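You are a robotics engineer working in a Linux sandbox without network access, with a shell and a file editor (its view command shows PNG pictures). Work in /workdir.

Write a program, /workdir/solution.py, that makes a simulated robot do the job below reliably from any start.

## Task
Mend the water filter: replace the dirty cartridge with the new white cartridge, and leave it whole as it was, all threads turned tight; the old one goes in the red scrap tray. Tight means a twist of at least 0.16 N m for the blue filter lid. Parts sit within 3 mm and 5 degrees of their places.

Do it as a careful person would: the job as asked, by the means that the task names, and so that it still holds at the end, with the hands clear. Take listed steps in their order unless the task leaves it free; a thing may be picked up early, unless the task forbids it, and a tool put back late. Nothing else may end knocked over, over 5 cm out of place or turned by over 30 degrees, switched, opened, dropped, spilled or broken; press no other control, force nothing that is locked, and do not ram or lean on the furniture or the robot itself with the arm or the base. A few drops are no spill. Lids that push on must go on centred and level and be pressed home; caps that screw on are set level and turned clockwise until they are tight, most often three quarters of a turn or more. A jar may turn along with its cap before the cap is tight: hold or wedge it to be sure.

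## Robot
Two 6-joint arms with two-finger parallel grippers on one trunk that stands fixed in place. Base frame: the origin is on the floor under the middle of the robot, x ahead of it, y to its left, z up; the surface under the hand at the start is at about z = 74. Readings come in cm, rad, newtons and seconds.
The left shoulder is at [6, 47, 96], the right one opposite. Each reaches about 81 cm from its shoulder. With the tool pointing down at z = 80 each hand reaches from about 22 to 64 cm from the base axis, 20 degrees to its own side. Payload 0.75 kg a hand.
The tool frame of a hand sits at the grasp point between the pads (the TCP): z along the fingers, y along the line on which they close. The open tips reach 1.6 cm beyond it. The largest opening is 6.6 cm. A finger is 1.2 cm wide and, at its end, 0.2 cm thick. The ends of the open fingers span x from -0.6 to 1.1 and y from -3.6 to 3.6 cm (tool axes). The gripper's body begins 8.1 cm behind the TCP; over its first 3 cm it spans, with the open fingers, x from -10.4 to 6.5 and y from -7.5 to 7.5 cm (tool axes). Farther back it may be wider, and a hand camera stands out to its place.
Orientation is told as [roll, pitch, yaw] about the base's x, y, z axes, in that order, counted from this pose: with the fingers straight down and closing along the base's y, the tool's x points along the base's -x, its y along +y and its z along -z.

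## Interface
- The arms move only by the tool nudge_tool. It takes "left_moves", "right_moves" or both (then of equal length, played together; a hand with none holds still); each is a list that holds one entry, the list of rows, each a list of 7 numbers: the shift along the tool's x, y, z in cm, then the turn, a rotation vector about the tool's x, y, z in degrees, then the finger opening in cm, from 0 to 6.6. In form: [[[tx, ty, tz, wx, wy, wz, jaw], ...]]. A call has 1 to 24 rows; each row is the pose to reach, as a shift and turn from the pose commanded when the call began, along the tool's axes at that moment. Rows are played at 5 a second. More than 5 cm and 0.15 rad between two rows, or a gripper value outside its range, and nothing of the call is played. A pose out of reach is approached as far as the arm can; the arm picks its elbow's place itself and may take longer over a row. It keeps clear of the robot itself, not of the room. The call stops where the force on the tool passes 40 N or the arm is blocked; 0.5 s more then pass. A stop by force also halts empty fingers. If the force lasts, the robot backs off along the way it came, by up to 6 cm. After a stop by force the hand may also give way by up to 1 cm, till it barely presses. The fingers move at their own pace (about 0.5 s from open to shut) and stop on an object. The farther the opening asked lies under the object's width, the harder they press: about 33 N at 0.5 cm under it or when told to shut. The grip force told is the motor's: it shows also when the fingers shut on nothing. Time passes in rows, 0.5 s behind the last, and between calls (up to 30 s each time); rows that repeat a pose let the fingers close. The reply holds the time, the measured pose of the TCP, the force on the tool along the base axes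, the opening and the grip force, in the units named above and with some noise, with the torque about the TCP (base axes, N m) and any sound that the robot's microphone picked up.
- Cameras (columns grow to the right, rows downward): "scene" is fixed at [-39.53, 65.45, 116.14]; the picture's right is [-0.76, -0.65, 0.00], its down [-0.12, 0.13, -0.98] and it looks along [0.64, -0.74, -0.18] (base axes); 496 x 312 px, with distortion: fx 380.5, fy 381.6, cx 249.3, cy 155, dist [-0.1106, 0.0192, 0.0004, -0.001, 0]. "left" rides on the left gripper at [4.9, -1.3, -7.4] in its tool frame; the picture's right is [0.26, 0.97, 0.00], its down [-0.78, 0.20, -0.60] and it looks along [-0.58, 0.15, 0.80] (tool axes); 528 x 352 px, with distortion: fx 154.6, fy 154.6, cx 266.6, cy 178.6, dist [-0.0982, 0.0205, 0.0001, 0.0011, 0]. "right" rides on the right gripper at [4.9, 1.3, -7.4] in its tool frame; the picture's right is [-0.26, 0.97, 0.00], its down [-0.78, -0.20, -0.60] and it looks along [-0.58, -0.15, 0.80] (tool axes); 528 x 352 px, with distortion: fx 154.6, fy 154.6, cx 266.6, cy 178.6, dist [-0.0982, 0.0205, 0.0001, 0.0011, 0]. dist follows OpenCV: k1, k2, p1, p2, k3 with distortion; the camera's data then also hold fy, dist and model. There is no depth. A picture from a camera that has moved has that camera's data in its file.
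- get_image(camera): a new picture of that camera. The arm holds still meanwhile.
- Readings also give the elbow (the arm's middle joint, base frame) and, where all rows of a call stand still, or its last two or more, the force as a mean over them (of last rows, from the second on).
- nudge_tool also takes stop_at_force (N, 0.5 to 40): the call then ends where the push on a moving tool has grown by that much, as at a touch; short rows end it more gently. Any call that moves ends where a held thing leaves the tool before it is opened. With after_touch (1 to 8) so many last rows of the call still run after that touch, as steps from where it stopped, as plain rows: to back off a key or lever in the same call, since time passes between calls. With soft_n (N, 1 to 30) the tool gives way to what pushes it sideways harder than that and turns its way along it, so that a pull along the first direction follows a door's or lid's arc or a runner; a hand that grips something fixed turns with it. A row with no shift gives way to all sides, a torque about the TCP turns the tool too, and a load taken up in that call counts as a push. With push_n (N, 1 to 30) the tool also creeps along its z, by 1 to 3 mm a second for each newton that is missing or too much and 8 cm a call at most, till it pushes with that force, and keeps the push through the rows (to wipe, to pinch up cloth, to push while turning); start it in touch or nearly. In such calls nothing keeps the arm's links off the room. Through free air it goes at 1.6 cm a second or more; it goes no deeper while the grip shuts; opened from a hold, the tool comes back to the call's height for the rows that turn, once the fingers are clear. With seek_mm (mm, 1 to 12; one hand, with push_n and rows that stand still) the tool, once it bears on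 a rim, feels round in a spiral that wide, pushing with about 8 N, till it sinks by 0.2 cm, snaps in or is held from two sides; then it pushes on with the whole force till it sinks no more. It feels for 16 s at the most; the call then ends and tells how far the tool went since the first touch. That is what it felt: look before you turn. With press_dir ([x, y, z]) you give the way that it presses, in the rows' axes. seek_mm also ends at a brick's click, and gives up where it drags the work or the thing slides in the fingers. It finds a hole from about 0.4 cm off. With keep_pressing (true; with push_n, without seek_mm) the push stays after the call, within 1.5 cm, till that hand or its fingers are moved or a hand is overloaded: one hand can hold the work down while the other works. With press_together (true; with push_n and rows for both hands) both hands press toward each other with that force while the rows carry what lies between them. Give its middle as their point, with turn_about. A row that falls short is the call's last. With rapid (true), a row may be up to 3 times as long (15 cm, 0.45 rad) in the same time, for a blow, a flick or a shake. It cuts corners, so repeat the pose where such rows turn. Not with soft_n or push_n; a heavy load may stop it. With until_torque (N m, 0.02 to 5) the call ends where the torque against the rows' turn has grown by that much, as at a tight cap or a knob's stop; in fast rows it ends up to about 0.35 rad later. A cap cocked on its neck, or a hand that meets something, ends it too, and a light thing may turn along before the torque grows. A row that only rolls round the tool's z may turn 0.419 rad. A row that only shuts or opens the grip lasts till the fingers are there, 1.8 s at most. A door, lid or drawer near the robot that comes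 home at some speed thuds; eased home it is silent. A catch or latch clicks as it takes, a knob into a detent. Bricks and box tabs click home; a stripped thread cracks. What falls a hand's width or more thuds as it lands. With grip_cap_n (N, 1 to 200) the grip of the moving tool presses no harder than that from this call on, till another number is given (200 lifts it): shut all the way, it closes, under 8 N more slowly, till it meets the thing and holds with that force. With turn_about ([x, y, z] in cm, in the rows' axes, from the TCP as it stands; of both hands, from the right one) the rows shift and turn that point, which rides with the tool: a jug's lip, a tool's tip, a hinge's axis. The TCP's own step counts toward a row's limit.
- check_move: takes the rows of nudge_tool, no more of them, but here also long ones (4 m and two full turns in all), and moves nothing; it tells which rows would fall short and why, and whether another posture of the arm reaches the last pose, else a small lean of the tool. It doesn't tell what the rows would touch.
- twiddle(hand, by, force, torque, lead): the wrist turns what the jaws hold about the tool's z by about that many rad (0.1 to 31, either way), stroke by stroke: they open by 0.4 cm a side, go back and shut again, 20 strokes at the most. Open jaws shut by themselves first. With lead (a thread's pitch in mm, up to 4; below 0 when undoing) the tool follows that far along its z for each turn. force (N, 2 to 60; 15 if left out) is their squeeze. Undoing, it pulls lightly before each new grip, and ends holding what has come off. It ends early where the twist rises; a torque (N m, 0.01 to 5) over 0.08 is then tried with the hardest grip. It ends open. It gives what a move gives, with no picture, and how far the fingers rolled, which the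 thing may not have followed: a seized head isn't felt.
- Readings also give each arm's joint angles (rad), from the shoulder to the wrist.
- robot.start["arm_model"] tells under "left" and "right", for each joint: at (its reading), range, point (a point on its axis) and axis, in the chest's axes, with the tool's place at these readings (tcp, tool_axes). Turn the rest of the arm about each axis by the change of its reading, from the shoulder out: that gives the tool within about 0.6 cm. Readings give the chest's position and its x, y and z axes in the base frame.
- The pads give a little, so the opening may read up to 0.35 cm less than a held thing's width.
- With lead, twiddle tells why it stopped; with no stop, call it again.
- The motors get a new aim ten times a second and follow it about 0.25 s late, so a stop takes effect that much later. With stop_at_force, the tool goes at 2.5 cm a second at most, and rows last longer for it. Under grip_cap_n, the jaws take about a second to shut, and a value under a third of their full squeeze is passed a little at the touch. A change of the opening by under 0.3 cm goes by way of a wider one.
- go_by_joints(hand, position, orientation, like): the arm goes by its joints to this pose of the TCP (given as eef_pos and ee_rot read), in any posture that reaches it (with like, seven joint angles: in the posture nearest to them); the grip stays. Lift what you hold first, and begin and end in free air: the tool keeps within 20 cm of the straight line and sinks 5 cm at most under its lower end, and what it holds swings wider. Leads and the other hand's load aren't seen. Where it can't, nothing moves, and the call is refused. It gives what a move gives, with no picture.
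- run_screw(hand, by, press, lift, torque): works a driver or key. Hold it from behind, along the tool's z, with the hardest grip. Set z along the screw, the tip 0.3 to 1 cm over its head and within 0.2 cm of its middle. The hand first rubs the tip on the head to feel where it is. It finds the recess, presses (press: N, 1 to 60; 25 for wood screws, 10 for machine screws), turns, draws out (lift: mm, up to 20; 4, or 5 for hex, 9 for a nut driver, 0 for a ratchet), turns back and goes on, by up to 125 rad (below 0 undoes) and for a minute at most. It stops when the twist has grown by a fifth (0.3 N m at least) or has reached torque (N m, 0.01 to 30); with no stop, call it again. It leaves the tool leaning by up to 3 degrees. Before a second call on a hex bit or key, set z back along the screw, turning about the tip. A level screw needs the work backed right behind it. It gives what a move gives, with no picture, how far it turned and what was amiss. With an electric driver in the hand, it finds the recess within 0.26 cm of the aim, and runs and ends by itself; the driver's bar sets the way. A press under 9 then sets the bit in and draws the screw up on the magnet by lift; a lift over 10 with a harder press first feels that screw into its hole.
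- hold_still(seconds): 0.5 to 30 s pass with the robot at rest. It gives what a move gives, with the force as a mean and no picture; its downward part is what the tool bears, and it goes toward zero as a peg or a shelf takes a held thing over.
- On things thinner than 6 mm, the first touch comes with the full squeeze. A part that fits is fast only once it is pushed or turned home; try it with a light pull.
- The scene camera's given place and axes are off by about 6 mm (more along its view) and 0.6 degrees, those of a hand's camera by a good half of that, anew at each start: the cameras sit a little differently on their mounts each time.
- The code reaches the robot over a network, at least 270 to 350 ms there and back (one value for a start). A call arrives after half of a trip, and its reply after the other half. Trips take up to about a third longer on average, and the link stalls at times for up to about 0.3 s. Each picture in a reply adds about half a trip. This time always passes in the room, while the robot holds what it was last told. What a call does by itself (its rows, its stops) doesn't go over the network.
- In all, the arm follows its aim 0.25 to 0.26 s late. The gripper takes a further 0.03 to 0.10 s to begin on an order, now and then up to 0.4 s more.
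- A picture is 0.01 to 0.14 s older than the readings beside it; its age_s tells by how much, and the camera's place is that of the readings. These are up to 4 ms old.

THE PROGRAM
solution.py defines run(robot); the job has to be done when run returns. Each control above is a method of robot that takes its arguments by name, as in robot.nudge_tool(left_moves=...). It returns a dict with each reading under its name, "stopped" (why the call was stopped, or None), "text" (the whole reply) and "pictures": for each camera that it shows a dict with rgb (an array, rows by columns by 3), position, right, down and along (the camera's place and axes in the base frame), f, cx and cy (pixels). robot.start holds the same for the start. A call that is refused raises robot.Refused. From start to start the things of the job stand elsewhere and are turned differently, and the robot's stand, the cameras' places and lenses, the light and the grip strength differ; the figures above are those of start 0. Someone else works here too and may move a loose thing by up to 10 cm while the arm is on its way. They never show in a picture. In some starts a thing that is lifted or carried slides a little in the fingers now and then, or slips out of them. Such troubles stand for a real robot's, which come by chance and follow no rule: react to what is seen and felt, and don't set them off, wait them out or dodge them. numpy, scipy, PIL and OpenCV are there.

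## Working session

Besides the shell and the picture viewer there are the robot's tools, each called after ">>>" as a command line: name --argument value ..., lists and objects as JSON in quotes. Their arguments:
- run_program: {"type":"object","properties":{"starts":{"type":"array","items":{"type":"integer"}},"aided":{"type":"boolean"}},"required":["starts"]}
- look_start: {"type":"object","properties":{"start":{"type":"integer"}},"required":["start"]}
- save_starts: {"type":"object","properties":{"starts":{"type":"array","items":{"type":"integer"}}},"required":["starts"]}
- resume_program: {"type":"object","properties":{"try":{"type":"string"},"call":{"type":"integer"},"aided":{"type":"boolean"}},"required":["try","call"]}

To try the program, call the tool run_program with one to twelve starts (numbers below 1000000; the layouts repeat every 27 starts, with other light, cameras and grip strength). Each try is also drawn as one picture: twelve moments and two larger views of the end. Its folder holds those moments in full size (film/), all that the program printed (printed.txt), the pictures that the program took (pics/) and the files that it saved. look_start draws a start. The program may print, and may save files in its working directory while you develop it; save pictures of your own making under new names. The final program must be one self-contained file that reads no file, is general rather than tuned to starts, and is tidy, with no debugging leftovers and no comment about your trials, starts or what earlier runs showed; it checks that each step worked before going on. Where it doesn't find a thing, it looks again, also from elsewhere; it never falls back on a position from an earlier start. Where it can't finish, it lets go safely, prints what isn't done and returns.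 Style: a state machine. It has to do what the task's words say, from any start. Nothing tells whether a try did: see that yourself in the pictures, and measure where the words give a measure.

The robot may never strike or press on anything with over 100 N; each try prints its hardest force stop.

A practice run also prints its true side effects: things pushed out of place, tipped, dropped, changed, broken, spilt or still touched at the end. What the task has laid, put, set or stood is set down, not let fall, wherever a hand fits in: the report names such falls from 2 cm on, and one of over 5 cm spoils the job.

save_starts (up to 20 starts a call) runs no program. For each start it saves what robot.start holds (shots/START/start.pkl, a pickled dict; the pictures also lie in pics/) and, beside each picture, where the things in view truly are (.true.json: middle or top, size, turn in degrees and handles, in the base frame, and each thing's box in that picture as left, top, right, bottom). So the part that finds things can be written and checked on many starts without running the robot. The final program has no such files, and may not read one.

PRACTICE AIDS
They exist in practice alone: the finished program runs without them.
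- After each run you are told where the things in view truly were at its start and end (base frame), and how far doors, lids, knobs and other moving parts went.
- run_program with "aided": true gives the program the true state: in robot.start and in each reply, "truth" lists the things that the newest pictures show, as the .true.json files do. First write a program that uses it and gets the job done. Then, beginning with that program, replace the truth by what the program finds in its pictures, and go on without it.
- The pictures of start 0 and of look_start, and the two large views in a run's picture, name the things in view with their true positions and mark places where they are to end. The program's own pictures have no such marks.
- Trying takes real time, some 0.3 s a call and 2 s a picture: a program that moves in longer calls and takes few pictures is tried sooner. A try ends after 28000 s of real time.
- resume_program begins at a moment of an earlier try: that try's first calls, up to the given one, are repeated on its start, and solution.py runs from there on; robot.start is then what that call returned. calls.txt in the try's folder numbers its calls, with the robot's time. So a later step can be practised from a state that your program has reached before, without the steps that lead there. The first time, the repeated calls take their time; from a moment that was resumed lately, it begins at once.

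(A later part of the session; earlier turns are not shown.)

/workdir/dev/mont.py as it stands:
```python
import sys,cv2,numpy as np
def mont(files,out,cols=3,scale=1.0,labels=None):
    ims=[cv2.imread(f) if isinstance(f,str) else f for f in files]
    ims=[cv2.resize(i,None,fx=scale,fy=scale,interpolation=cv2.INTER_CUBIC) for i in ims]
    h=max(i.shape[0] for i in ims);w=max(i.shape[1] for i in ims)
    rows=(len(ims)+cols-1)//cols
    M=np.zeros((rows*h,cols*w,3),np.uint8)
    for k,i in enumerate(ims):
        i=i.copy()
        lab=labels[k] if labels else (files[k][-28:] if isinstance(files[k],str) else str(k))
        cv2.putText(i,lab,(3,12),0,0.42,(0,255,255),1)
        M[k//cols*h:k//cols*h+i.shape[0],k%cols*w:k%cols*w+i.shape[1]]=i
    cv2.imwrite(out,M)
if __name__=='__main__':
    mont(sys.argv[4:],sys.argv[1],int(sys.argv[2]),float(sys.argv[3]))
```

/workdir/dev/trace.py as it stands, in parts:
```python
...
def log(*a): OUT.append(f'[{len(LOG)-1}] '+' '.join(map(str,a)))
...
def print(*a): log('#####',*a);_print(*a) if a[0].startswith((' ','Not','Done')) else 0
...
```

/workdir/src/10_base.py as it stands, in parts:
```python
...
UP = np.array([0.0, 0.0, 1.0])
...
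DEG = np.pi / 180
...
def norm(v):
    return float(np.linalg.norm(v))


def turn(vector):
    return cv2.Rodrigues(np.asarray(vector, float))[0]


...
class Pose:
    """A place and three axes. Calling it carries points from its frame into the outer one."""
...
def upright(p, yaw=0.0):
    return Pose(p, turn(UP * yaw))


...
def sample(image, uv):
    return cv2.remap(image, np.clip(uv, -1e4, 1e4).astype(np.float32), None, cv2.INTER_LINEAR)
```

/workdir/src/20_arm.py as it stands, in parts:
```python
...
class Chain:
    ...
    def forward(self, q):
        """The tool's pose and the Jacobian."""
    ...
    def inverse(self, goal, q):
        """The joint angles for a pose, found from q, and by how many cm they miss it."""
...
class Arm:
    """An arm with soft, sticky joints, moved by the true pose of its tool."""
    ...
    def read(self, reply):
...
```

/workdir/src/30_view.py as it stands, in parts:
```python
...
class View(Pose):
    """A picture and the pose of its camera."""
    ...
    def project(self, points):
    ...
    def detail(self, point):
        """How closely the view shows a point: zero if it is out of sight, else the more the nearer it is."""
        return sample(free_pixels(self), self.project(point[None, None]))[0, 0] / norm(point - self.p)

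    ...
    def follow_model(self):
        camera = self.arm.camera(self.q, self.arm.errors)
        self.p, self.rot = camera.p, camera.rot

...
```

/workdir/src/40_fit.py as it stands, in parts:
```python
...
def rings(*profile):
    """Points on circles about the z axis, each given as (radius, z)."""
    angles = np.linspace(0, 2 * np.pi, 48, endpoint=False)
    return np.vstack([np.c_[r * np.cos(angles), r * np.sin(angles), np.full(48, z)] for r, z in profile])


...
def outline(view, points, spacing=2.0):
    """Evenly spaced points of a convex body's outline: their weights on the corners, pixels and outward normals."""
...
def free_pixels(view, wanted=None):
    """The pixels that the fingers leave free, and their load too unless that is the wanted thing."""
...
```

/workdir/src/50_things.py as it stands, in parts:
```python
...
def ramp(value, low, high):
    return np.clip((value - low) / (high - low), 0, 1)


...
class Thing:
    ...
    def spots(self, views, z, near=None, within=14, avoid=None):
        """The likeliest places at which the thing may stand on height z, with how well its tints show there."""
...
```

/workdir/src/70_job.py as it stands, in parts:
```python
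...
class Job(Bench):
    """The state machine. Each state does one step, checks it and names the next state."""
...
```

```bash
cd /workdir && ls runs | tail -5; ls runs/013_start11 runs/013_start11/film; grep -n "" runs/013_start11/dev.txt | tail -42 | cut -c1-260
```

```text
011_start11
012_start11
013_start11
013_start14
013_start3
runs/013_start11:
calls.txt
dev.txt
film
film.png
log.pkl
pics
printed.txt
solution.py

runs/013_start11/film:
00_0s.png
01_26s.png
02_62s.png
03_83s.png
04_116s.png
05_150s.png
06_187s.png
07_235s.png
08_290s.png
09_341s.png
10_427s.png
11_518s.png
61:[201] find housing [ 43.15 -10.13  73.98] y99 t0.0 | err [ 0.15 -0.43 -0.02] y-81.0 t0 [1.01]
62:[204] find new cartridge [ 43.13 -10.09  77.6 ] y0 t0.0 | err [ 0.13 -0.39 -0.  ] y-105.0 t0 [0.57, 0.21]
63:[206] check_hold centring cap [43.42 -9.95 93.09] y45 t5.1 | err [ 0.1  -0.47  0.19] y-73.0 t5 hold [-0.23 -0.07  1.96] l2.5 [0.79]
64:[211] lower n4 gap 0.24 r [ 43.   -10.25  91.85] y45 l2.9 Fz8 Tz-0.01 j1.26 cen[43.1, -9.6, 90.1] y-73.0 t0
65:[214] measure centring cap [ 43.12 -10.08  89.9 ] y45 t0.7 | err [ 0.02 -0.48  0.1 ] y-73.0 t0 [0.93]
66:[214] ##### set_lid
67:[217] find lid [ 30.32 -11.65  74.12] y93 t0.0 | err [-0.08 -0.25  0.12] y-85.0 t0 [0.76]
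68:[222] find lid [ 30.46 -11.59  74.19] y95 t0.0 | err [ 0.06 -0.19  0.19] y-85.0 t0 [0.81]
69:[227] find lid [ 30.29 -11.64  74.11] y93 t0.0 | err [-0.11 -0.24  0.11] y-85.0 t0 [0.75]
70:[232] seize n4 r [ 30.36 -11.65  81.76] y93 l0.1 Fz2 Tz0.01 j1.09 hold [0.   0.02 7.71] lid[30.4, -11.4, 77.8] y-87.0 t0
71:[238] find housing [ 43.18 -10.16  74.  ] y99 t0.0 | err [ 0.18 -0.46 -0.  ] y-81.0 t0 [0.99]
72:[241] check_hold lid [ 43.27 -10.21  92.24] y99 t1.0 | err [ 0.04 -0.65  0.14] y-80.0 t0 hold [-0.   -0.07  7.6 ] l0.8 [0.86]
73:[247] lower n4 gap -0.01 r [ 43.33 -10.27  96.9 ] y99 l0.6 Fz2 Tz0.01 j1.09 lid[43.2, -9.7, 93.0] y-80.0 t1
74:[248] lower n1 gap -0.28 r [ 43.28 -10.29  95.42] y99 l0.5 Fz2 Tz0.05 j1.09 lid[43.2, -9.7, 91.5] y-80.0 t1
75:[251] lower n2 gap 0.23 r [ 43.11 -10.17  94.48] y99 l0.7 Fz13 Tz0.05 j1.09 lid[43.0, -9.7, 90.6] y-80.0 t0
76:[254] measure lid [ 43.1  -10.25  86.83] y99 t1.0 | err [ 0.03 -0.55  0.03] y-80.0 t0 [0.78]
77:[254] ##### tighten
78:[257] measure lid [ 42.98 -10.25  86.87] y99 t0.6 | err [-0.02 -0.51  0.07] y-80.0 t0 [0.81]
79:[260] seize n3 r [ 42.97 -10.25  94.34] y99 l0.1 Fz-0 Tz-0.03 j1.09 hold [0.02 0.05 7.53] lid[42.9, -9.7, 90.6] y-80.0 t0
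80:[261] roll 180 r [ 43.06 -10.16  94.11] y-80 l0.8 Fz17 Tz0.08 j1.09 lid[43.0, -9.7, 90.5] y101.0 t0 hou[43.0, -9.7, 80.5] y-81.0 t0
81:[265] measure lid [ 42.95 -10.26  86.73] y-80 t0.5 | err [ 0.04 -0.53  0.03] y101.0 t0 [0.83]
82:[268] seize n3 r [ 43.07 -10.33  94.47] y99 l0.4 Fz-1 Tz0.02 j1.09 hold [-0.01 -0.07  7.67] lid[42.9, -9.7, 90.5] y100.0 t0
83:[269] roll 180 r [ 42.99 -10.09  94.24] y-80 l2.4 Fz4 Tz0.05 j1.12 lid[42.9, -9.7, 90.3] y-80.0 t0 hou[42.9, -9.7, 80.5] y-81.0 t0
84:[273] measure lid [ 42.95 -10.24  86.58] y-80 t0.5 | err [ 0.04 -0.51  0.07] y-80.0 t0 [0.85]
85:[275] seize n2 r [ 43.01 -10.22  94.03] y99 l0.1 Fz-0 Tz0.02 j1.09 hold [0.03 0.02 7.48] lid[42.9, -9.7, 90.3] y-80.0 t0
86:[276] roll 180 r [ 42.99 -10.18  93.81] y-80 l1.9 Fz9 Tz0.08 j1.12 lid[42.9, -9.7, 90.2] y100.0 t0 hou[42.9, -9.7, 80.5] y-81.0 t0
87:[280] measure lid [ 42.93 -10.26  86.42] y-81 t0.5 | err [ 0.03 -0.53  0.02] y100.0 t0 [0.84]
88:[284] seize n4 r [ 42.93 -10.22  94.31] y99 l0.3 Fz0 Tz0.02 j1.09 hold [0.07 0.   7.82] lid[42.9, -9.7, 90.2] y100.0 t0
89:[285] roll 180 r [ 43.02 -10.22  94.04] y-80 l2.5 Fz7 Tz0.02 j1.12 lid[42.9, -9.7, 90.0] y-80.0 t0 hou[42.9, -9.7, 80.5] y-81.0 t0
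90:[289] measure lid [ 42.95 -10.23  86.29] y-81 t0.5 | err [ 0.03 -0.5   0.09] y-80.0 t0 [0.87]
91:[292] seize n3 r [ 42.9  -10.25  93.91] y99 l0.1 Fz-0 Tz0.02 j1.09 hold [0.07 0.   7.56] lid[42.8, -9.8, 90.0] y-81.0 t0
92:[293] roll 180 r [ 42.95 -10.33  93.69] y-80 l1.8 Fz11 Tz0.06 j1.12 lid[42.8, -9.8, 89.9] y100.0 t0 hou[42.8, -9.8, 80.5] y-81.0 t0
93:[297] measure lid NOT THERE [0.46]
94:[297] #####   the lid is not where it was
95:[299] ##### tighten
96:[302] measure lid NOT THERE [0.49]
97:[302] #####   the lid is not where it was
98:[304] ##### tighten
99:[307] measure lid NOT THERE [0.5]
100:[307] #####   the lid is not where it was
101:[309] ##### Not done: the job stopped at the step tighten.
102:[309] END hou[42.8, -9.8, 80.5] y-81.0 t0 lid[42.8, -9.8, 89.9] y162.0 t0 cen[43.1, -9.6, 90.1] y-73.0 t0 cap[30.1, 1.9, 75.1] y-90.0 t0 scr[39.0, -32.0, 75.5] y-90.0 t0 old[39.0, -32.2, 80.5] y-89.0 t0 new[42.8, -9.7, 83.7] y-104.0 t0
```

```bash
cd /workdir && grep -n "" runs/013_start14/dev.txt | tail -70 | cut -c1-240
```

```text
1:[0] ##### survey
2:[29] find housing [ 52.57 -12.73  73.77] y60 t0.0 | err [-0.03  0.67 -0.23] y-121.0 t0 [1.0]
3:[29] find new cartridge NOT FOUND [0.07, 0.05, 0.06]
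4:[29] #####   the new cartridge is not to be seen
5:[29] ##### survey
6:[58] find housing [ 52.6  -12.79  73.72] y60 t0.0 | err [ 0.    0.61 -0.28] y-121.0 t0 [0.98]
7:[58] find new cartridge [56.97  8.9  73.95] y-1 t0.5 | err [-0.27  0.53 -0.05] y-115.0 t0 [0.12, 0.93]
8:[58] find cap holder [39.75  2.4  74.1 ] y1 t0.0 | err [-0.25  0.4   0.15] y-90.0 t0 [0.99]
9:[58] find scrap tray [ 49.01 -31.45  73.9 ] y90 t0.0 | err [ 0.01  0.55 -0.1 ] y-90.0 t0 [0.83]
10:[58] find lid [ 52.49 -12.82  85.8 ] y58 t0.0 | err [-0.11  0.59 -0.1 ] y-121.0 t0 [0.76]
11:[58] ##### draw_near
12:[61] find lid [ 52.52 -12.79  85.85] y59 t0.0 | err [-0.08  0.61 -0.05] y-121.0 t0 [0.77]
13:[67] seize n5 r [ 52.39 -12.85  90.16] y37 l26.0 Fz-1 Tz0.05 j5.79 hold [-0.16  0.06 16.05] hou[52.6, -13.4, 80.5] y-121.0 t0
14:[73] lower n3 gap 0.21 r [ 48.77 -15.44  90.17] y37 l26.0 Fz-6 Tz0.07 j5.79 hou[48.9, -15.9, 80.5] y-121.0 t0
15:[80] find housing [ 48.94 -15.34  73.94] y60 t0.0 | err [ 0.05  0.56 -0.06] y-121.0 t0 [1.0]
16:[80] ##### draw_near
17:[80] ##### unscrew
18:[85] find housing [ 48.96 -15.33  73.91] y60 t0.0 | err [ 0.06  0.57 -0.09] y-121.0 t0 [1.0]
19:[86] find lid [ 48.87 -15.38  85.9 ] y59 t0.0 | err [-0.03  0.52 -0.  ] y-121.0 t0 [0.89]
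20:[91] measure lid [ 48.89 -15.5   85.75] y59 t0.5 | err [-0.04  0.38 -0.15] y-121.0 t0 [0.88]
21:[93] seize n2 r [ 48.77 -15.45  93.69] y-120 l0.2 Fz-1 Tz0.01 j1.11 hold [ 0.03 -0.05  7.94] lid[48.9, -15.9, 89.7] y-121.0 t0
22:[94] roll -321 r [ 48.76 -15.46  93.88] y-160 l1.7 Fz11 Tz-0.09 j1.11 lid[48.9, -15.9, 90.0] y-161.0 t0 hou[48.9, -15.9, 80.5] y-121.0 t0
23:[98] measure lid [ 48.91 -15.33  86.1 ] y-160 t0.1 | err [ 0.02  0.58 -0.1 ] y-161.0 t0 [0.87]
24:[100] seize n2 r [ 48.97 -15.37  93.7 ] y19 l0.2 Fz4 Tz0.05 j1.11 hold [ 0.07 -0.06  7.49] lid[48.9, -15.9, 90.0] y-161.0 t0
25:[101] roll -181 r [ 48.75 -15.4   93.86] y-160 l0.7 Fz13 Tz-0.09 j1.11 lid[49.0, -15.8, 90.2] y19.0 t0 hou[49.0, -15.9, 80.5] y-121.0 t0
26:[105] measure lid [ 48.94 -15.33  86.22] y-160 t0.2 | err [-0.05  0.58 -0.08] y19.0 t0 [0.89]
27:[108] seize n3 r [ 48.94 -15.38  93.88] y20 l0.1 Fz-2 Tz0.00 j1.11 hold [-0.01 -0.02  7.54] lid[49.0, -15.9, 90.1] y19.0 t0
28:[109] roll -181 r [ 48.79 -15.43  93.96] y-160 l1.1 Fz10 Tz-0.06 j1.11 lid[49.0, -15.9, 90.3] y-161.0 t0 hou[49.0, -15.9, 80.5] y-121.0 t0
29:[113] measure lid [ 48.98 -15.35  86.38] y-161 t0.2 | err [-0.02  0.56 -0.12] y-161.0 t0 [0.88]
30:[115] seize n2 r [ 49.05 -15.32  93.95] y19 l0.4 Fz0 Tz0.02 j1.11 hold [ 0.06 -0.01  7.55] lid[49.0, -15.9, 90.3] y-161.0 t0
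31:[116] roll -181 r [ 48.72 -15.44  94.07] y-160 l0.7 Fz14 Tz-0.05 j1.11 lid[49.0, -15.9, 90.4] y19.0 t0 hou[49.0, -15.9, 80.5] y-121.0 t0
32:[120] measure lid [ 48.97 -15.32  86.55] y-160 t0.4 | err [-0.    0.59 -0.05] y20.0 t0 [0.86]
33:[123] seize n3 r [ 48.96 -15.34  94.31] y21 l0.2 Fz0 Tz-0.02 j1.11 hold [0.03 0.01 7.73] lid[49.0, -15.9, 90.4] y20.0 t0
34:[124] roll -180 r [ 48.82 -15.41  94.39] y-160 l1.4 Fz12 Tz-0.09 j1.11 lid[49.0, -15.9, 90.6] y-161.0 t0 hou[49.0, -15.9, 80.5] y-121.0 t0
35:[128] measure lid [ 49.   -15.3   86.71] y-160 t0.2 | err [ 0.01  0.61 -0.09] y-160.0 t0 [0.86]
36:[132] seize n4 r [ 49.18 -15.28  94.78] y20 l0.4 Fz0 Tz0.01 j1.11 hold [ 0.1  -0.02  7.93] lid[49.0, -15.9, 90.6] y-160.0 t0
37:[133] roll -79 r [ 48.95 -15.04  94.82] y98 l1.7 Fz11 Tz-0.10 j1.11 lid[49.1, -15.8, 90.6] y-83.0 t0 hou[49.0, -15.9, 80.5] y-121.0 t0
38:[135] measure housing [ 48.97 -15.31  73.73] y60 t1.3 | err [-0.01  0.44 -0.27] y-121.0 t0 [1.01]
39:[135] ##### park_lid
40:[138] TEXT ['heard: thud']
41:[140] check_hold lid [ 37.1  -10.4   76.43] y139 t3.5 | err [-0.27  0.35  0.03] y-41.0 t2 hold [ 0.07 -0.03  8.05] l3.4 [0.87]
42:[147] lower n4 gap 0.19 r [37.13 -9.94 82.09] y142 l3.4 Fz8 Tz-0.03 j1.11 lid[37.5, -10.4, 77.9] y-39.0 t1
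43:[150] measure lid [ 37.33 -10.03  73.86] y141 t1.0 | err [-0.14  0.29 -0.14] y-39.0 t0 [0.77]
44:[150] ##### park_cap
45:[153] find centring cap NOT FOUND []
46:[156] find centring cap NOT FOUND []
47:[158] find centring cap NOT FOUND [0.21]
48:[160] find centring cap NOT FOUND [0.22]
49:[160] #####   the centring cap is not to be seen
50:[160] ##### park_cap
51:[162] find centring cap NOT FOUND []
52:[165] find centring cap NOT FOUND []
53:[167] find centring cap NOT FOUND [0.22]
54:[169] find centring cap NOT FOUND [0.15]
55:[169] #####   the centring cap is not to be seen
56:[169] ##### park_cap
57:[171] find centring cap NOT FOUND []
58:[174] find centring cap NOT FOUND []
59:[176] find centring cap NOT FOUND [0.22]
60:[178] find centring cap NOT FOUND [0.15]
61:[178] #####   the centring cap is not to be seen
62:[178] ##### Not done: the job stopped at the step park_cap.
63:[178] END hou[49.0, -15.9, 80.5] y-121.0 t0 lid[37.4, -10.3, 77.8] y-39.0 t0 cen[38.7, -1.6, 76.1] y-31.0 t102 cap[40.0, 2.0, 75.1] y-90.0 t0 scr[49.0, -32.1, 75.5] y-90.0 t0 old[49.1, -15.9, 83.7] y-120.0 t0 new[57.2, 8.4, 80.1] y-115.0
```

```bash
cd /workdir && cat > dev/off.py <<'EOF'
"offline helpers"
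import glob,pickle,sys,time,types
sys.path.insert(0,'/workdir/dev')
from mont import mont
for _f in sorted(glob.glob('/workdir/src/[1-8]*.py')): exec(compile(open(_f).read(),_f,'exec'))
np.set_printoptions(precision=2,suppress=True,linewidth=200)
NAMES={'housing':'water filter housing','lid':'blue filter lid','centring cap':'yellow centring cap','new cartridge':'white cartridge','old cartridge':'dirty cartridge','cap holder':'cap holder','scrap tray':'red scrap tray'}
def load(run):
    "log, a Job (arms at the end), views by call number"
    L=pickle.load(open(f'/workdir/runs/{run}/log.pkl','rb'));rob=types.SimpleNamespace(start=L[0][2])
    J=Job(rob);arms={a.side:a for a in J.arms};V={};T={t.name:t for t in J.things};truth={}
    for i,(n,k,o,s) in enumerate(L):
        for side,(e,l,h) in (s or {}).items():
            a=arms[side];a.errors=e;a.load=l and T[l];a.hold=h and Pose(*h)
        if 'clock' in o:
            for a in arms.values(): a.read(o)
        truth={**truth,**{t['name']:t for t in o.get('truth',[])}}
        for c,p in o['pictures'].items():
            v=View(p,arms.get(c));v.truth=truth;v.i=i;V[i if i else c]=v
    return L,J,V
def draw(v,parts,size=70,scale=4,centre=None):
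    c=np.rint(v.project(np.vstack([p[0] for p in parts]).mean(0) if centre is None else centre)).astype(int)
    M=np.float32([[scale,0,-(c[0]-size)*scale],[0,scale,-(c[1]-size)*scale]])
    im=cv2.warpAffine(v.rgb[...,::-1].astype(np.uint8),M,(2*size*scale,)*2,flags=cv2.INTER_CUBIC)
    for p in parts:
        for u in outline(v,p[0],3.)[1]: cv2.circle(im,tuple(np.rint(np.clip((u-c+size)*scale,-9999,9999)).astype(int).tolist()),1,(0,255,0),-1)
    if v.arm:
        m=cv2.warpAffine(free_pixels(v),M,(2*size*scale,)*2);im[abs(m-.5)<.15]=(0,0,255)
    return im
def show(v,thing,pose=None,px=360):
    pose=pose or thing.pose;parts=[(pose(p.points),) for p in thing.parts if p.colour is not None] or [(pose(rings((5,1.5))),)]
    uv=v.project(np.vstack([p[0] for p in parts]));size=int(np.clip(np.ptp(uv,axis=0).max()*.7+8,20,150))
    return cv2.resize(draw(v,parts,size,max(1,int(round(px/2/size)))),(px,px),interpolation=cv2.INTER_AREA)
def calls(run,a,b,names=(),side='right'):
    L,J,V=load(run);A=getattr(J,side)
    for i in range(len(L)):
        n,k,o,s=L[i]
        if s:A.errors=s[side][0]
        if 'clock' in o:A.read(o)
        if a<=i<=b:
            P=A.pose();tr={t['name']:t for t in o.get('truth',[])};mv=k.get(side+'_moves')
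            print(i,n[:5],o.get('clock'),{x:y for x,y in k.items() if 'moves' not in x},mv and (len(mv[0]),np.array(mv[0][-1])),P.p,'y%.0f l%.1f F%s T%.2f j%.2f'%(P.yaw/DEG,180-P.tilt/DEG,o.get(side+'_ft_force'),A.twist,A.opening),
              [(tr[NAMES[x]]['centre'],tr[NAMES[x]]['yaw'],tr[NAMES[x]]['tilt']) for x in names if NAMES[x] in tr])
    return L,J,V
def sheet(ims,cols,out='/workdir/view/a.png'):
    ims=list(ims)
    while len(ims)%cols: ims.append(np.zeros_like(ims[0]))
    cv2.imwrite(out,np.vstack([np.hstack(ims[i:i+cols]) for i in range(0,len(ims),cols)]))
def bgr(v): return np.ascontiguousarray(v.rgb[...,::-1].astype(np.uint8))
EOF
cat > /tmp/a.py <<'EOF'
exec(open('/workdir/dev/off.py').read())
L,J,V=calls('013_start11',284,298,['lid'])
sheet([bgr(V[289]),bgr(V[297])],2)
print()
calls('013_start14',132,141,['lid','centring cap'])
EOF
python3 /tmp/a.py
```

```text
284 nudge 468.4 {} (3, array([0., 0., 0., 0., 0., 0., 0.])) [ 42.93 -10.22  94.31] y99 l0.3 F[6.8, 7.6, 0.1] T0.02 j1.09 [([42.9, -9.7, 90.2], 100.0, 0)]
285 nudge 474.0 {'push_n': 8, 'until_torque': 0.22} (24, array([  0.,   0.,   0.,   0.,   0., 180.,   0.])) [ 43.02 -10.22  94.04] y-80 l2.5 F[-3.3, -3.6, 7.4] T0.02 j1.12 [([42.9, -9.7, 90.0], -80.0, 0)]
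286 nudge 475.8 {} (3, array([0. , 0. , 0. , 0. , 0. , 0. , 6.6])) [ 43.08 -10.13  93.5 ] y-81 l2.5 F[-3.2, -3.1, -0.5] T-0.01 j6.58 [([42.9, -9.7, 90.0], -80.0, 0)]
287 nudge 477.1 {} (1, array([ 0.15,  0.01, -0.31,  3.09, -2.28, -0.06,  6.6 ])) [ 42.92 -10.04  93.8 ] y-80 l1.4 F[-7.3, -7.8, -3.3] T0.00 j6.58 [([42.9, -9.7, 90.0], -80.0, 0)]
288 nudge 482.5 {} (23, array([ -0.05,   0.03,  -1.36,   1.45,   2.04, 178.86,   6.6 ])) [ 42.98 -10.1   93.78] y100 l1.5 F[0.3, 2.4, -1.2] T0.00 j6.58 [([42.9, -9.7, 90.0], -80.0, 0)]
289 get_i None {'camera': 'right'} None [ 42.98 -10.1   93.78] y100 l1.5 FNone T0.00 j6.58 [([42.9, -9.7, 90.0], -80.0, 0)]
290 nudge 484.1 {} (1, array([ 0.07,  0.08, -0.21,  1.24, -0.8 ,  1.12,  6.6 ])) [ 42.97 -10.1   93.69] y100 l0.3 F[10.2, 9.6, 0.8] T0.03 j6.58 [([42.9, -9.7, 90.0], -80.0, 0)]
291 nudge 485.1 {} (1, array([ 0.05,  0.07, -0.3 ,  0.25, -0.11,  0.35,  6.6 ])) [ 42.93 -10.16  93.85] y100 l0.1 F[8.8, 9.5, 0.7] T0.04 j6.58 [([42.9, -9.7, 90.0], -80.0, 0)]
292 nudge 486.9 {} (3, array([0., 0., 0., 0., 0., 0., 0.])) [ 42.9  -10.25  93.91] y99 l0.1 F[3.0, 3.9, -0.2] T0.02 j1.09 [([42.8, -9.8, 90.0], -81.0, 0)]
293 nudge 492.6 {'push_n': 8, 'until_torque': 0.22} (24, array([  0.,   0.,   0.,   0.,   0., 180.,   0.])) [ 42.95 -10.33  93.69] y-80 l1.8 F[-7.8, -8.2, 11.0] T0.06 j1.12 [([42.8, -9.8, 89.9], 100.0, 0)]
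294 nudge 494.4 {} (3, array([0. , 0. , 0. , 0. , 0. , 0. , 6.6])) [ 43.64 -10.15  93.97] y-81 l3.6 F[7.9, 3.5, 11.7] T0.02 j6.41 [([41.7, -9.9, 90.3], 100.0, 4)]
295 nudge 495.4 {} (1, array([ 0.24, -0.78,  0.33,  4.5 , -2.25,  0.06,  6.6 ])) [ 42.57 -10.1   92.82] y-81 l2.4 F[-4.7, -5.9, -1.3] T0.04 j6.61 [([42.8, -9.8, 89.9], 99.0, 0)]
296 nudge 500.9 {} (23, array([ -0.11,   0.25,  -2.04,   1.74,   3.29, 179.2 ,   6.6 ])) [ 42.62 -10.28  92.99] y99 l2.7 F[-0.3, -1.3, -4.4] T-0.04 j6.55 [([42.8, -9.8, 89.9], 162.0, 0)]
297 get_i None {'camera': 'right'} None [ 42.62 -10.28  92.99] y99 l2.7 FNone T-0.04 j6.55 [([42.8, -9.8, 89.9], 162.0, 0)]
298 nudge 502.9 {} (3, array([0. , 0. , 0. , 0. , 0. , 0. , 6.6])) [ 42.64 -10.27  93.07] y99 l2.5 F[3.6, 2.7, -1.8] T-0.05 j6.55 [([42.8, -9.8, 89.9], 162.0, 0)]

132 nudge 270.0 {} (3, array([0., 0., 0., 0., 0., 0., 0.])) [ 49.18 -15.28  94.78] y20 l0.4 F[6.1, 4.2, 0.3] T0.01 j1.11 [([49.0, -15.9, 90.6], -160.0, 0)]
133 nudge 272.2 {'push_n': 8} (7, array([  0.  ,   0.  ,   0.  ,   0.  ,   0.  , -79.08,   0.  ])) [ 48.95 -15.04  94.82] y98 l1.7 F[2.3, 4.1, 11.0] T-0.10 j1.11 [([49.1, -15.8, 90.6], -83.0, 0)]
134 nudge 274.3 {} (6, array([-0.02, -0.14, -2.37,  0.05, -0.02,  0.12,  0.  ])) [ 49.15 -15.26  96.59] y99 l1.6 F[-7.5, -5.6, -3.4] T0.01 j1.11 [([49.3, -16.1, 92.4], -82.0, 1)]
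135 get_i None {'camera': 'right'} None [ 49.15 -15.26  96.59] y99 l1.6 FNone T0.01 j1.11 [([49.3, -16.1, 92.4], -82.0, 1)]
136 nudge 276.7 {} (5, array([-0.01, -0.1 , -1.89, -1.38,  0.7 ,  0.13,  0.  ])) [ 49.28 -15.2   99.27] y99 l1.1 F[-11.7, -8.6, -4.5] T-0.02 j1.11 [([49.4, -16.1, 95.0], -82.0, 1)]
137 nudge 277.9 {} (1, array([-0.03, -0.1 , -0.79, -0.56,  0.27,  0.07,  0.  ])) [ 49.34 -15.17 100.06] y99 l0.5 F[-11.7, -8.6, -4.9] T-0.02 j1.11 [([49.5, -16.1, 95.8], -82.0, 2)]
138 nudge 280.2 {} (7, array([ -7.07,  11.38,  -1.61,   0.6 ,  -0.35, -41.98,   0.  ])) [37.12 -9.99 99.85] y140 l0.8 F[8.2, 9.6, 2.9] T-0.01 j1.11 [([37.6, -10.7, 95.7], -41.0, 2)]
139 nudge 282.3 {} (6, array([-0.7 ,  0.06, 17.38, -0.95, -0.24, -0.51,  0.  ])) [ 36.71 -10.01  84.46] y140 l0.0 F[1.5, 1.3, 2.0] T0.01 j1.11 [([37.2, -10.6, 80.3], -41.0, 2)]
140 get_i None {'camera': 'right'} None [ 36.71 -10.01  84.46] y140 l0.0 FNone T0.01 j1.11 [([37.2, -10.6, 80.2], -41.0, 2), ([38.7, -1.6, 76.1], -31.0, 102)]
141 nudge 284.1 {} (2, array([ 0.16, -0.2 ,  1.45,  0.09, -3.5 , -1.6 ,  0.  ])) [36.78 -9.79 82.87] y142 l3.2 F[-1.7, -1.6, 3.0] T0.00 j1.11 [([37.1, -10.3, 78.7], -39.0, 1), ([38.7, -1.6, 76.1], -31.0, 102)]
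```

```bash
cd /workdir && cat > /tmp/a.py <<'EOF'
exec(open('/workdir/dev/off.py').read())
def seqs(run,side='right'):
    L=pickle.load(open(f'/workdir/runs/{run}/log.pkl','rb'));A=Arm(types.SimpleNamespace(start=L[0][2]),side)
    S=[];cur=[];C=Pose([0,0,0])
    for i,(n,k,o,s) in enumerate(L):
        if n!='nudge_tool' or side+'_moves' not in k: continue
        A.read(o)
        if 'push_n' in k or o['stopped'] or 'reach' in o['text']:
            if cur:S.append(cur)
            cur=[];C=Pose([0,0,0]);continue
        r=np.array(k[side+'_moves'][0][-1]);C=C@Pose(r[:3],turn(r[3:6]*DEG))
        P,Jc=A.chain.forward(A.q);Jc=Jc.copy();Jc[:3]/=100
        cur.append((i,C,A.q.copy(),Jc.T@np.r_[o[side+'_ft_force'],o[side+'_ft_torque']],P))
    if cur:S.append(cur)
    return A,[s for s in S if len(s)>15]
for run in '013_start3','013_start11','013_start14':
    A,S=seqs(run)
    for s in S:
        def lag(x):
            C0=s[0][4]@Pose(x[:3],turn(x[3:]*DEG))@s[0][1].inverse()
            return np.array([A.chain.inverse(C0@c,q)[0]-q for i,c,q,t,P in s])/DEG
        T=np.array([t for i,c,q,t,P in s])
        def fit(x):
            l=lag(x);co=[np.polyfit(T[:,j],l[:,j],1) for j in range(6)]
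            return l-np.stack([np.polyval(co[j],T[:,j]) for j in range(6)],1),np.array(co),l
        x=least_squares(lambda x:np.r_[fit(x)[0].ravel(),.02*x],np.zeros(6),diff_step=None,x_scale=1,jac=lambda x:np.array([(np.r_[fit(x+d)[0].ravel(),.02*(x+d)]-np.r_[fit(x-d)[0].ravel(),.02*(x-d)])/.2 for d in np.eye(6)*.1]).T,max_nfev=5).x
        r,co,l=fit(x)
        print(run,s[0][0],s[-1][0],len(s),'x',x,'\n slope deg/Nm',co[:,0],'off',co[:,1],'\n resid',r.std(0),'lag sd',l.std(0),'T p10/90',np.percentile(T,[10,90],axis=0).ravel())
EOF
python3 /tmp/a.py
```

```text
013_start3 14 44 20 x [-0.01 -0.18  0.22 -0.58  0.4   0.3 ] 
 slope deg/Nm [-0.26 -0.23 -0.25 -0.32  0.14 -2.7 ] off [-0.48 -0.36 -0.76  0.81  0.47 -0.02] 
 resid [0.22 0.93 0.38 0.24 0.39 0.36] lag sd [0.23 0.96 0.7  0.25 0.43 0.37] T p10/90 [-0.14 -1.22 -2.52 -0.11 -1.73 -0.03  0.24  1.58  3.39  0.15  1.84  0.03]
013_start3 88 266 145 x [ 0.48 -0.39 -1.81  2.38 -1.1   0.84] 
 slope deg/Nm [-0.24 -0.33 -0.22 -0.07  0.08 -0.63] off [-0.71 -0.82 -0.2   0.06 -0.14 -0.  ] 
 resid [0.22 0.79 0.36 0.26 0.39 0.35] lag sd [0.23 1.01 0.59 0.26 0.4  0.35] T p10/90 [-0.34 -1.99 -2.58 -0.14 -1.17 -0.04  0.32  2.16  2.94  0.15  1.59  0.04]
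013_start11 14 41 17 x [-0.33  0.02 -0.94  0.55 -1.81 -0.65] 
 slope deg/Nm [-0.19  0.7  -0.24  0.48  0.21 -3.54] off [-0.05 -0.96 -0.8  -0.52  0.07 -0.08] 
 resid [0.18 0.86 0.31 0.14 0.25 0.27] lag sd [0.19 1.02 0.67 0.15 0.44 0.28] T p10/90 [-0.38 -0.71 -2.9  -0.1  -2.24 -0.03  0.34  1.01  2.93  0.16  1.85  0.03]
013_start11 86 260 143 x [-0.42 -0.44 -1.91  2.45  0.51 -1.02] 
 slope deg/Nm [-0.13 -0.28 -0.19 -0.37  0.1  -0.85] off [ 0.44 -0.73 -0.51 -0.17 -0.2  -0.09] 
 resid [0.18 0.96 0.39 0.24 0.35 0.33] lag sd [0.19 1.12 0.54 0.24 0.37 0.33] T p10/90 [-0.36 -2.91 -3.05 -0.14 -1.63 -0.04  0.45  1.93  2.48  0.18  1.39  0.04]
013_start14 14 93 46 x [-0.35 -0.41 -0.48  0.03 -1.94  0.47] 
 slope deg/Nm [-0.12 -0.21 -0.18 -0.39  0.11  0.2 ] off [-0.75 -0.67 -0.33  0.27 -0.75 -0.14] 
 resid [0.16 1.31 0.56 0.21 0.37 0.32] lag sd [0.17 1.34 0.74 0.22 0.42 0.32] T p10/90 [-0.51 -1.07 -3.12 -0.14 -2.52 -0.04  0.44  2.26  3.17  0.15  2.23  0.03]
013_start14 134 177 30 x [ 0.22 -0.04 -0.12  0.57  0.11 -0.62] 
 slope deg/Nm [-0.37 -0.12 -0.11 -0.94  0.04  2.59] off [-0.2  -0.42  1.2  -0.01 -0.72 -0.9 ] 
 resid [0.23 1.07 0.49 0.21 0.32 0.34] lag sd [0.26 1.09 0.56 0.24 0.33 0.35] T p10/90 [-0.41 -1.08 -3.37 -0.15 -2.36 -0.02  0.25  1.73  3.39  0.1   2.37  0.02]
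```

```bash
cd /workdir && cat > /tmp/b.py <<'EOF'
exec(open('/tmp/a.py').read().split("for run in")[0])
import matplotlib
EOF
python3 /tmp/b.py 2>&1 | tail -1; cat > /tmp/b.py <<'EOF'
exec(open('/tmp/a.py').read().split("for run in")[0])
A,S=seqs('013_start3');s=S[1]
L=pickle.load(open(f'/workdir/runs/013_start3/log.pkl','rb'))
x=np.array([ 0.48,-0.39,-1.81,2.38,-1.1,0.84])
C0=s[0][4]@Pose(x[:3],turn(x[3:]*DEG))@s[0][1].inverse()
qq=s[0][2]
for i,c,q,t,P in s[:70]:
    print(i,'lag',(A.chain.inverse(C0@c,q)[0]-q)/DEG,'dq',((q-qq)/DEG)[:3],'T',t[:3],'dz %.2f'%((C0@c).p-P.p)[2]);qq=q
EOF
python3 /tmp/b.py
```

```text
ModuleNotFoundError: No module named 'matplotlib'
88 lag [-0.93 -2.12 -0.83  0.24  0.32 -0.23] dq [0. 0. 0.] T [-0.03  1.78  1.29] dz 1.82
90 lag [-0.88 -2.08 -0.73  0.31  0.16 -0.01] dq [-0.07 -1.78 -5.13] T [-0.28  2.02  1.85] dz 1.74
91 lag [-0.86 -1.98 -0.76  0.31  0.13  0.05] dq [-0.02 -0.37 -1.17] T [0.25 2.13 1.69] dz 1.69
92 lag [-0.78 -0.05 -0.89 -0.02  0.08  0.43] dq [-13.44  16.97 -24.56] T [0.17 1.25 3.53] dz 0.51
93 lag [-0.48  0.2  -0.74 -0.04  0.34 -0.1 ] dq [-0.05  9.07 18.63] T [-0.33 -1.2  -1.48] dz 0.17
95 lag [-0.43 -0.33  0.26 -0.08 -0.5  -0.27] dq [0.39 1.31 0.95] T [ 0.1  -1.81 -1.52] dz 0.16
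96 lag [-0.67 -0.27  0.7   0.15 -0.82 -0.13] dq [0.28 0.71 0.23] T [-0.35 -5.16 -3.63] dz -0.09
97 lag [-0.65 -0.24  0.72  0.02 -0.82  0.13] dq [-0.02 -0.03 -0.02] T [0.31 0.26 0.03] dz -0.12
98 lag [-0.8  -2.58 -0.71  0.04  0.45  0.05] dq [ 0.16 -2.62 -0.98] T [-0.27  2.38  1.82] dz 2.43
100 lag [-0.81 -2.6  -0.94  0.02  0.72 -0.14] dq [  0.03  -7.74 -10.72] T [0.41 2.25 1.34] dz 2.59
101 lag [-0.28 -2.    0.26 -0.03 -0.4  -0.06] dq [ 12.34 -21.46  29.23] T [ 0.05 -0.29 -2.59] dz 1.20
103 lag [-0.7  -0.25  0.5   0.26 -0.41 -0.34] dq [0.48 1.28 2.71] T [-0.21 -1.76 -1.7 ] dz -0.08
104 lag [-0.53 -0.04  0.13  0.03 -0.15  0.25] dq [-0.56  1.88  2.55] T [ 0.36 -1.05 -1.37] dz -0.04
105 lag [-0.36  0.09 -0.61 -0.21  0.29  0.82] dq [0.02 0.08 0.04] T [-0.3   0.25  2.39] dz 0.24
106 lag [-0.25  0.09 -0.86 -0.36  0.4   0.81] dq [ 0.03  0.12 -0.16] T [-0.22  0.08  2.21] dz 0.36
107 lag [-0.57 -0.01 -0.68  0.15  0.41  0.33] dq [ 0.32  0.1  -0.18] T [ 0.29 -0.32  1.43] dz 0.33
108 lag [-0.7  -2.29 -0.43  0.19  0.05 -0.21] dq [ 0.11 -1.34 -2.94] T [-0.09  2.01  1.66] dz 1.73
109 lag [-0.44  0.05 -1.17  0.19  0.46 -0.26] dq [ 12.82  19.13 -28.17] T [-0.39  1.5   3.58] dz 0.58
110 lag [-0.66 -0.16  0.43  0.18 -0.64 -0.42] dq [0.32 1.93 1.17] T [ 0.12 -2.01 -1.8 ] dz -0.07
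112 lag [-0.56 -0.54 -0.23 -0.06 -0.29  0.29] dq [  7.27   9.35 -14.27] T [-0.03  1.85  3.82] dz 0.64
114 lag [-0.75 -3.    0.85 -0.32 -0.55  0.47] dq [-5.37 -5.36 10.96] T [ 0.22 -0.31 -3.41] dz 2.19
115 lag [-0.77 -0.6   0.56  0.24 -0.34  0.21] dq [-0.12  6.53  7.53] T [ 0.14 -1.14 -1.12] dz 0.26
117 lag [-0.86 -0.21 -0.68  0.43 -0.24 -0.3 ] dq [-0.03  1.86  0.04] T [0.31 0.7  2.98] dz 0.51
118 lag [-0.93  0.02 -1.02  0.55  0.15 -0.42] dq [-0.03  0.15 -0.37] T [0.55 0.74 3.23] dz 0.45
119 lag [-0.81 -0.15 -0.87  0.54 -0.33 -0.38] dq [-0.18  0.88 -0.39] T [0.06 0.31 2.63] dz 0.55
120 lag [-0.63 -0.22 -0.05  0.08 -0.13  0.  ] dq [-0.01  0.7  -0.02] T [-0.27 -0.49  0.46] dz 0.22
121 lag [-0.52 -0.04  0.33 -0.23 -0.32  0.05] dq [0.02 0.47 0.01] T [-0.56 -4.15 -2.7 ] dz -0.10
122 lag [-0.58  0.07  0.71 -0.08 -0.43 -0.04] dq [0.16 0.02 0.02] T [ 0.45 -5.68 -4.07] dz -0.37
123 lag [-0.6   0.1   0.58 -0.02 -0.23  0.02] dq [ 0.01 -0.04  0.13] T [ 0.24 -0.54 -1.49] dz -0.35
124 lag [-0.58 -2.59 -0.44 -0.14 -0.15  0.21] dq [-0.01 -2.96 -0.78] T [-0.17  2.32  1.78] dz 2.49
126 lag [-0.65 -2.22 -0.69  0.29 -0.   -0.22] dq [ 0.08 -9.45 -8.9 ] T [-0.12  2.18  1.83] dz 2.30
127 lag [-0.97 -1.46  0.1   0.36 -0.55 -0.54] dq [-15.13 -33.78  51.53] T [ 0.23  0.04 -2.28] dz 0.99
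129 lag [-0.76 -1.81 -0.73  0.    0.4   0.09] dq [-0.23 -6.55 -9.1 ] T [-0.07  1.82  1.88] dz 1.62
130 lag [-1.35 -1.14 -0.12  0.4   0.37 -0.9 ] dq [-14.77  -5.88   1.86] T [ 0.17  0.24 -1.71] dz 0.66
132 lag [-0.42 -0.2   0.26 -0.46 -0.25  0.59] dq [14.63 15.12  8.98] T [-0.2  -1.34 -1.61] dz 0.02
133 lag [-0.5   0.08  0.03 -0.31 -0.03  0.36] dq [0.44 2.87 1.94] T [-0.27 -1.46 -1.44] dz -0.07
134 lag [-0.53  0.    0.05 -0.07 -0.08 -0.04] dq [ 0.03  0.08 -0.02] T [-0.75 -2.43 -2.05] dz -0.02
135 lag [-0.69 -1.56 -0.84 -0.    0.01  0.1 ] dq [  0.21 -10.44 -10.96] T [-0.04  2.32  1.93] dz 1.58
136 lag [-0.72 -1.49 -0.88  0.05 -0.1  -0.05] dq [ 0.03 -0.63 -0.84] T [0.26 2.28 2.17] dz 1.57
137 lag [-0.68  0.06 -0.94  0.03  0.47  0.4 ] dq [-63.16 -15.45  13.63] T [0.42 0.84 3.15] dz 0.52
139 lag [ 0.14  0.56 -0.02 -1.02 -0.92  1.23] dq [57.8  -3.06  1.29] T [-0.03 -0.38 -0.1 ] dz -0.05
141 lag [-0.87 -0.09 -0.64  0.78 -0.53 -0.54] dq [-31.75  14.07 -10.52] T [0.21 1.08 3.2 ] dz 0.59
142 lag [ 0.03 -0.35  0.57 -0.27 -0.8   0.8 ] dq [-1.22 13.16 12.7 ] T [-0.4  -1.01 -1.34] dz -0.02
144 lag [-0.38 -0.09 -0.12 -0.36  0.05  0.8 ] dq [0.72 2.04 2.24] T [-0.22 -0.77 -0.98] dz 0.09
145 lag [-0.86 -1.59 -0.79  0.05  0.15 -0.23] dq [ 0.06 -0.21 -0.04] T [0.   2.28 2.14] dz 1.31
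146 lag [-0.85 -1.41 -0.99 -0.13 -0.02  0.03] dq [-0.48 -0.6  -0.43] T [0.31 1.74 1.55] dz 1.34
147 lag [-0.99  0.33 -1.04  0.32 -0.19 -0.48] dq [ 0.15 -0.05 -0.16] T [0.11 1.   2.94] dz 0.37
148 lag [-0.85  0.23 -0.17 -0.26 -0.36  0.34] dq [-0.29  1.01  0.04] T [ 0.14 -0.78 -0.81] dz -0.03
149 lag [-0.61 -0.03  0.12 -0.1  -0.13  0.32] dq [-0.05  1.02  0.17] T [-0.29 -1.15 -1.47] dz -0.03
150 lag [-0.49  0.52  0.49 -0.47 -0.21  0.22] dq [0.07 0.15 0.17] T [-0.4  -4.41 -3.74] dz -0.55
151 lag [-0.57  0.57  0.45  0.03 -0.05 -0.48] dq [ 0.09 -0.05  0.04] T [0.23 0.25 0.62] dz -0.55
152 lag [-0.65 -1.63 -0.42  0.36  0.06 -0.34] dq [ 0.11 -5.59 -2.64] T [0.08 2.03 1.94] dz 1.22
154 lag [-0.74 -1.46 -0.5  -0.16  0.04  0.01] dq [ 0.09 -1.23 -0.58] T [-0.08  1.9   1.79] dz 1.13
155 lag [-0.71 -0.21 -1.07  0.28  0.37 -0.31] dq [ 48.55  40.49 -58.07] T [-0.19  0.75  3.12] dz 0.84
156 lag [-0.99 -0.44 -0.55  0.62 -0.65 -0.66] dq [-0.15  0.81 -0.85] T [0.28 0.91 3.36] dz 0.92
158 lag [-0.87 -0.24  0.29  0.46 -0.53 -0.46] dq [-0.34  1.38  1.09] T [ 0.29 -1.41 -1.46] dz 0.15
159 lag [-0.7  -2.01  0.33 -0.08 -0.42  0.19] dq [-0.02  0.06  0.71] T [ 0.17 -0.24 -2.54] dz 1.92
160 lag [-0.61 -0.21  0.25 -0.16 -0.65  0.35] dq [0.04 1.09 1.06] T [-0.66 -2.62 -2.41] dz 0.16
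161 lag [-0.56 -0.27  0.1  -0.28 -0.44  0.59] dq [-0.05  0.05  0.16] T [ 0.35 -2.05 -0.17] dz 0.28
162 lag [-0.59 -2.76 -0.94 -0.17  0.01  0.51] dq [ 0.03 -1.02 -0.78] T [0.16 2.67 1.78] dz 3.44
163 lag [-0.53 -2.74 -1.11 -0.14  0.62  0.45] dq [ -0.05  -7.01 -16.12] T [0.77 3.33 2.43] dz 3.46
164 lag [-1.24 -1.41 -0.2   0.43  0.77 -0.31] dq [-38.58 -57.6   67.99] T [-0.16 -0.31 -2.34] dz 0.75
166 lag [ 0.21  0.19 -0.93 -0.84 -0.36  1.16] dq [41.48  5.43 -5.41] T [-0.4   0.96  2.94] dz 0.61
167 lag [-0.59  0.02  0.27 -0.16 -0.5   0.37] dq [0.94 1.87 0.53] T [-0.19 -1.03 -1.47] dz -0.11
169 lag [-0.8   0.48 -1.11  0.2  -0.56  0.01] dq [-14.51   9.15  -7.93] T [0.67 0.61 2.59] dz 0.51
170 lag [-0.73  0.52 -0.4   0.26 -0.1  -0.03] dq [-0.14  0.78  0.47] T [ 0.12 -1.13 -1.29] dz -0.06
172 lag [-0.64 -0.09  0.42 -0.21 -0.68  0.45] dq [-0.03  1.95  0.38] T [ 0.25 -0.99 -1.21] dz -0.11
173 lag [-0.56 -1.81  0.44 -0.43 -0.56  0.29] dq [0.02 0.01 0.84] T [-0.09  0.06 -2.27] dz 0.99
174 lag [-0.45 -2.03  0.44 -0.29 -0.4   0.11] dq [-0.05 -0.42  0.02] T [-0.21  0.51 -1.18] dz 1.11
175 lag [-0.68 -1.71  0.35  0.31 -0.47 -0.06] dq [ 0.34 -0.53  0.08] T [-0.3   0.1  -2.24] dz 0.96
```

```bash
cd /workdir && cat > /tmp/a.py <<'EOF'
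exec(open('/workdir/dev/off.py').read())
L,J,V=load('013_start14')
print(L[94][2]['text'][-400:])
vs=[V[i] for i in V if not isinstance(i,str) and i<=29]
for v in vs:v.follow_model()
t=J.new;P=upright([56.97,8.9,74])
vs.sort(key=lambda v:-v.detail(P.p+UP*12))
sheet([show(v,t,P,240) for v in vs[:10]],5)
print(t.spots(vs,74.))
for v in vs[:10]:
    ray=v.p-P.p-UP*12.2;print(v.i,ray,ramp(ray[2]/norm(ray)**3,0,1/625))
EOF
python3 /tmp/a.py; grep -n "old cart" runs/013_start3/dev.txt | cut -c1-200
```

```text
]
right_ft_force: [-0.9, 0.1, 11.1]
right_ft_torque: [0.02, 0.27, -0.09]
right_opening: 1.11
right_grasp_force: 28.5
right_joint angles: [0.634, 0.644, 0.0, 1.018, -0.023, 1.464, -2.868]
right_elbow: [24.3, -33.5, 116.41]
right joints allow a turn about the tool's z of: [5.934, -0.175]
chest position: [-0.04, 0.0, 96.01]
chest axes: [[1.0, 0.0, 0.0004], [0.0, 1.0, 0.0001], [-0.0004, -0.0001, 1.0]]
[(np.float64(0.5739150983858796), array([19.33,  2.33, 74.  ])), (np.float64(0.5620721690463457), array([16.33, -1.  , 74.  ])), (np.float64(0.5582932771699054), array([19.,  5., 74.])), (np.float64(0.5430088866192081), array([21.67, 17.33, 74.  ]))]
5 [-10.74   9.58  20.77] 0.8043623513933743
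8 [-14.35   4.36  20.89] 0.7674784615284473
10 [-16.6   13.88  16.07] 0.5131900834365077
3 [-23.36   9.9   21.22] 0.36655563303659566
25 [-13.29 -26.31  20.62] 0.2769202802157846
21 [-18.35 -28.02  19.48] 0.2092841453050152
27 [-23.92 -26.19  20.67] 0.18677493306152324
23 [-29.01 -20.45  23.55] 0.1905032377228215
1 [-32.78  -6.18  26.65] 0.21403242068848535
13 [-29.55 -33.41  32.68] 0.12083584310588594
42:[128] find old cartridge NOT FOUND [0.25, 0.3, 0.08]
43:[131] find old cartridge [ 32.03 -19.3   77.59] y-1 t0.3 | err [ 0.4  -0.   -0.01] y-97.0 t0 [0.84]
46:[143] check_hold old cartridge [ 39.92 -36.9   76.83] y37 t1.2 | err [0.32 0.02 0.23] y-107.0 t1 hold [-0.32 -0.04 11.56] l27.3 [0.85]
48:[153] measure old cartridge [ 39.38 -37.31  74.44] y37 t0.4 | err [ 0.34 -0.11  0.04] y-108.0 t0 [0.81]
```

View /workdir/view/a.png

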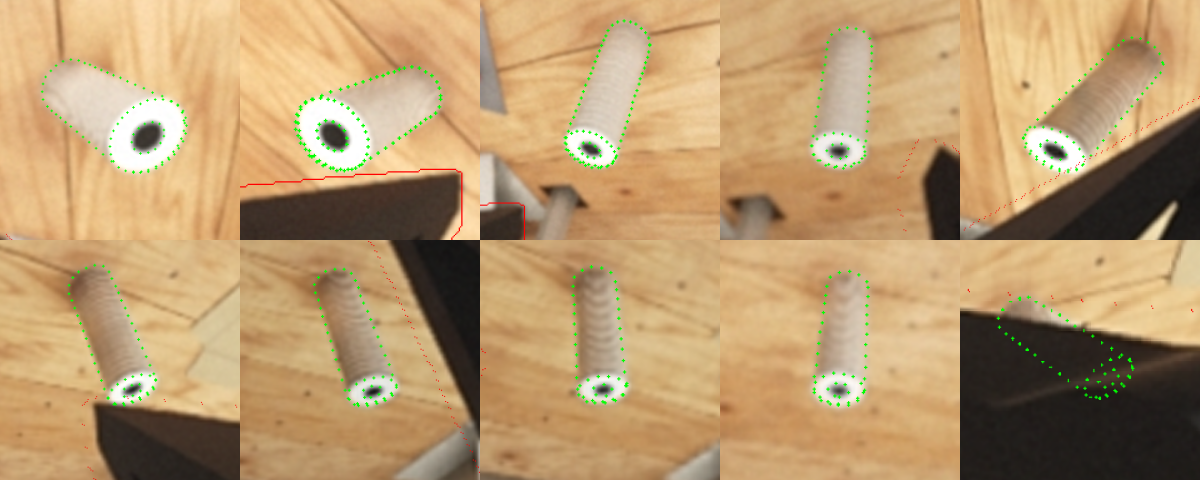

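```bash
cd /workdir && cat > /tmp/a.py <<'EOF'
exec(open('/workdir/dev/off.py').read())
L,J,V=load('013_start14')
for i in 5,8,10,25:
    v=V[i];v.follow_model();print(sample(v.smooth,v.project(np.array([[[56.97,8.9,86.2],[58.4,8.9,86.2]]]))))
L,J,V=load('013_start3')
t=J.old;P=upright([32.03,-19.3,77.6])
for i in 128,131:
    v=V[i];print(t.spots([v],77.6,P.p));print(sample(v.smooth,v.project(P(np.array([[[0,0,12.2],[1.4,0,12.2],[0,1.4,12.2]]])))))
sheet([bgr(V[128]),bgr(V[131])],2)
EOF
python3 /tmp/a.py
```

```text
[[[ 61.08  55.18  49.28]
  [254.13 253.75 252.61]]]
[[[ 55.47  50.75  44.88]
  [254.94 254.26 250.66]]]
[[[ 70.49  66.18  62.23]
  [250.63 241.04 229.67]]]
[[[ 55.47  52.62  47.95]
  [254.65 253.94 248.77]]]
[(np.float64(0.9523809523809522), array([ 32.03, -19.3 ,  77.6 ])), (np.float64(0.7519544823599725), array([ 40.36, -22.63,  77.6 ])), (np.float64(0.7466278062863897), array([ 30.36, -21.3 ,  77.6 ])), (np.float64(0.594607782939725), array([ 32.03, -23.63,  77.6 ]))]
[[[ 16.08  16.67  17.01]
  [120.61  86.28  52.33]
  [133.21  96.79  56.58]]]
[(np.float64(0.9468218219479216), array([ 32.03, -19.3 ,  77.6 ])), (np.float64(0.795648433517137), array([ 21.7 , -25.63,  77.6 ])), (np.float64(0.721136257553456), array([ 36.03, -27.63,  77.6 ])), (np.float64(0.6734644156517522), array([ 30.7 , -21.63,  77.6 ]))]
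[[[ 19.51  20.97  19.06]
  [166.08 124.51  75.26]
  [168.12 126.17  73.58]]]
```

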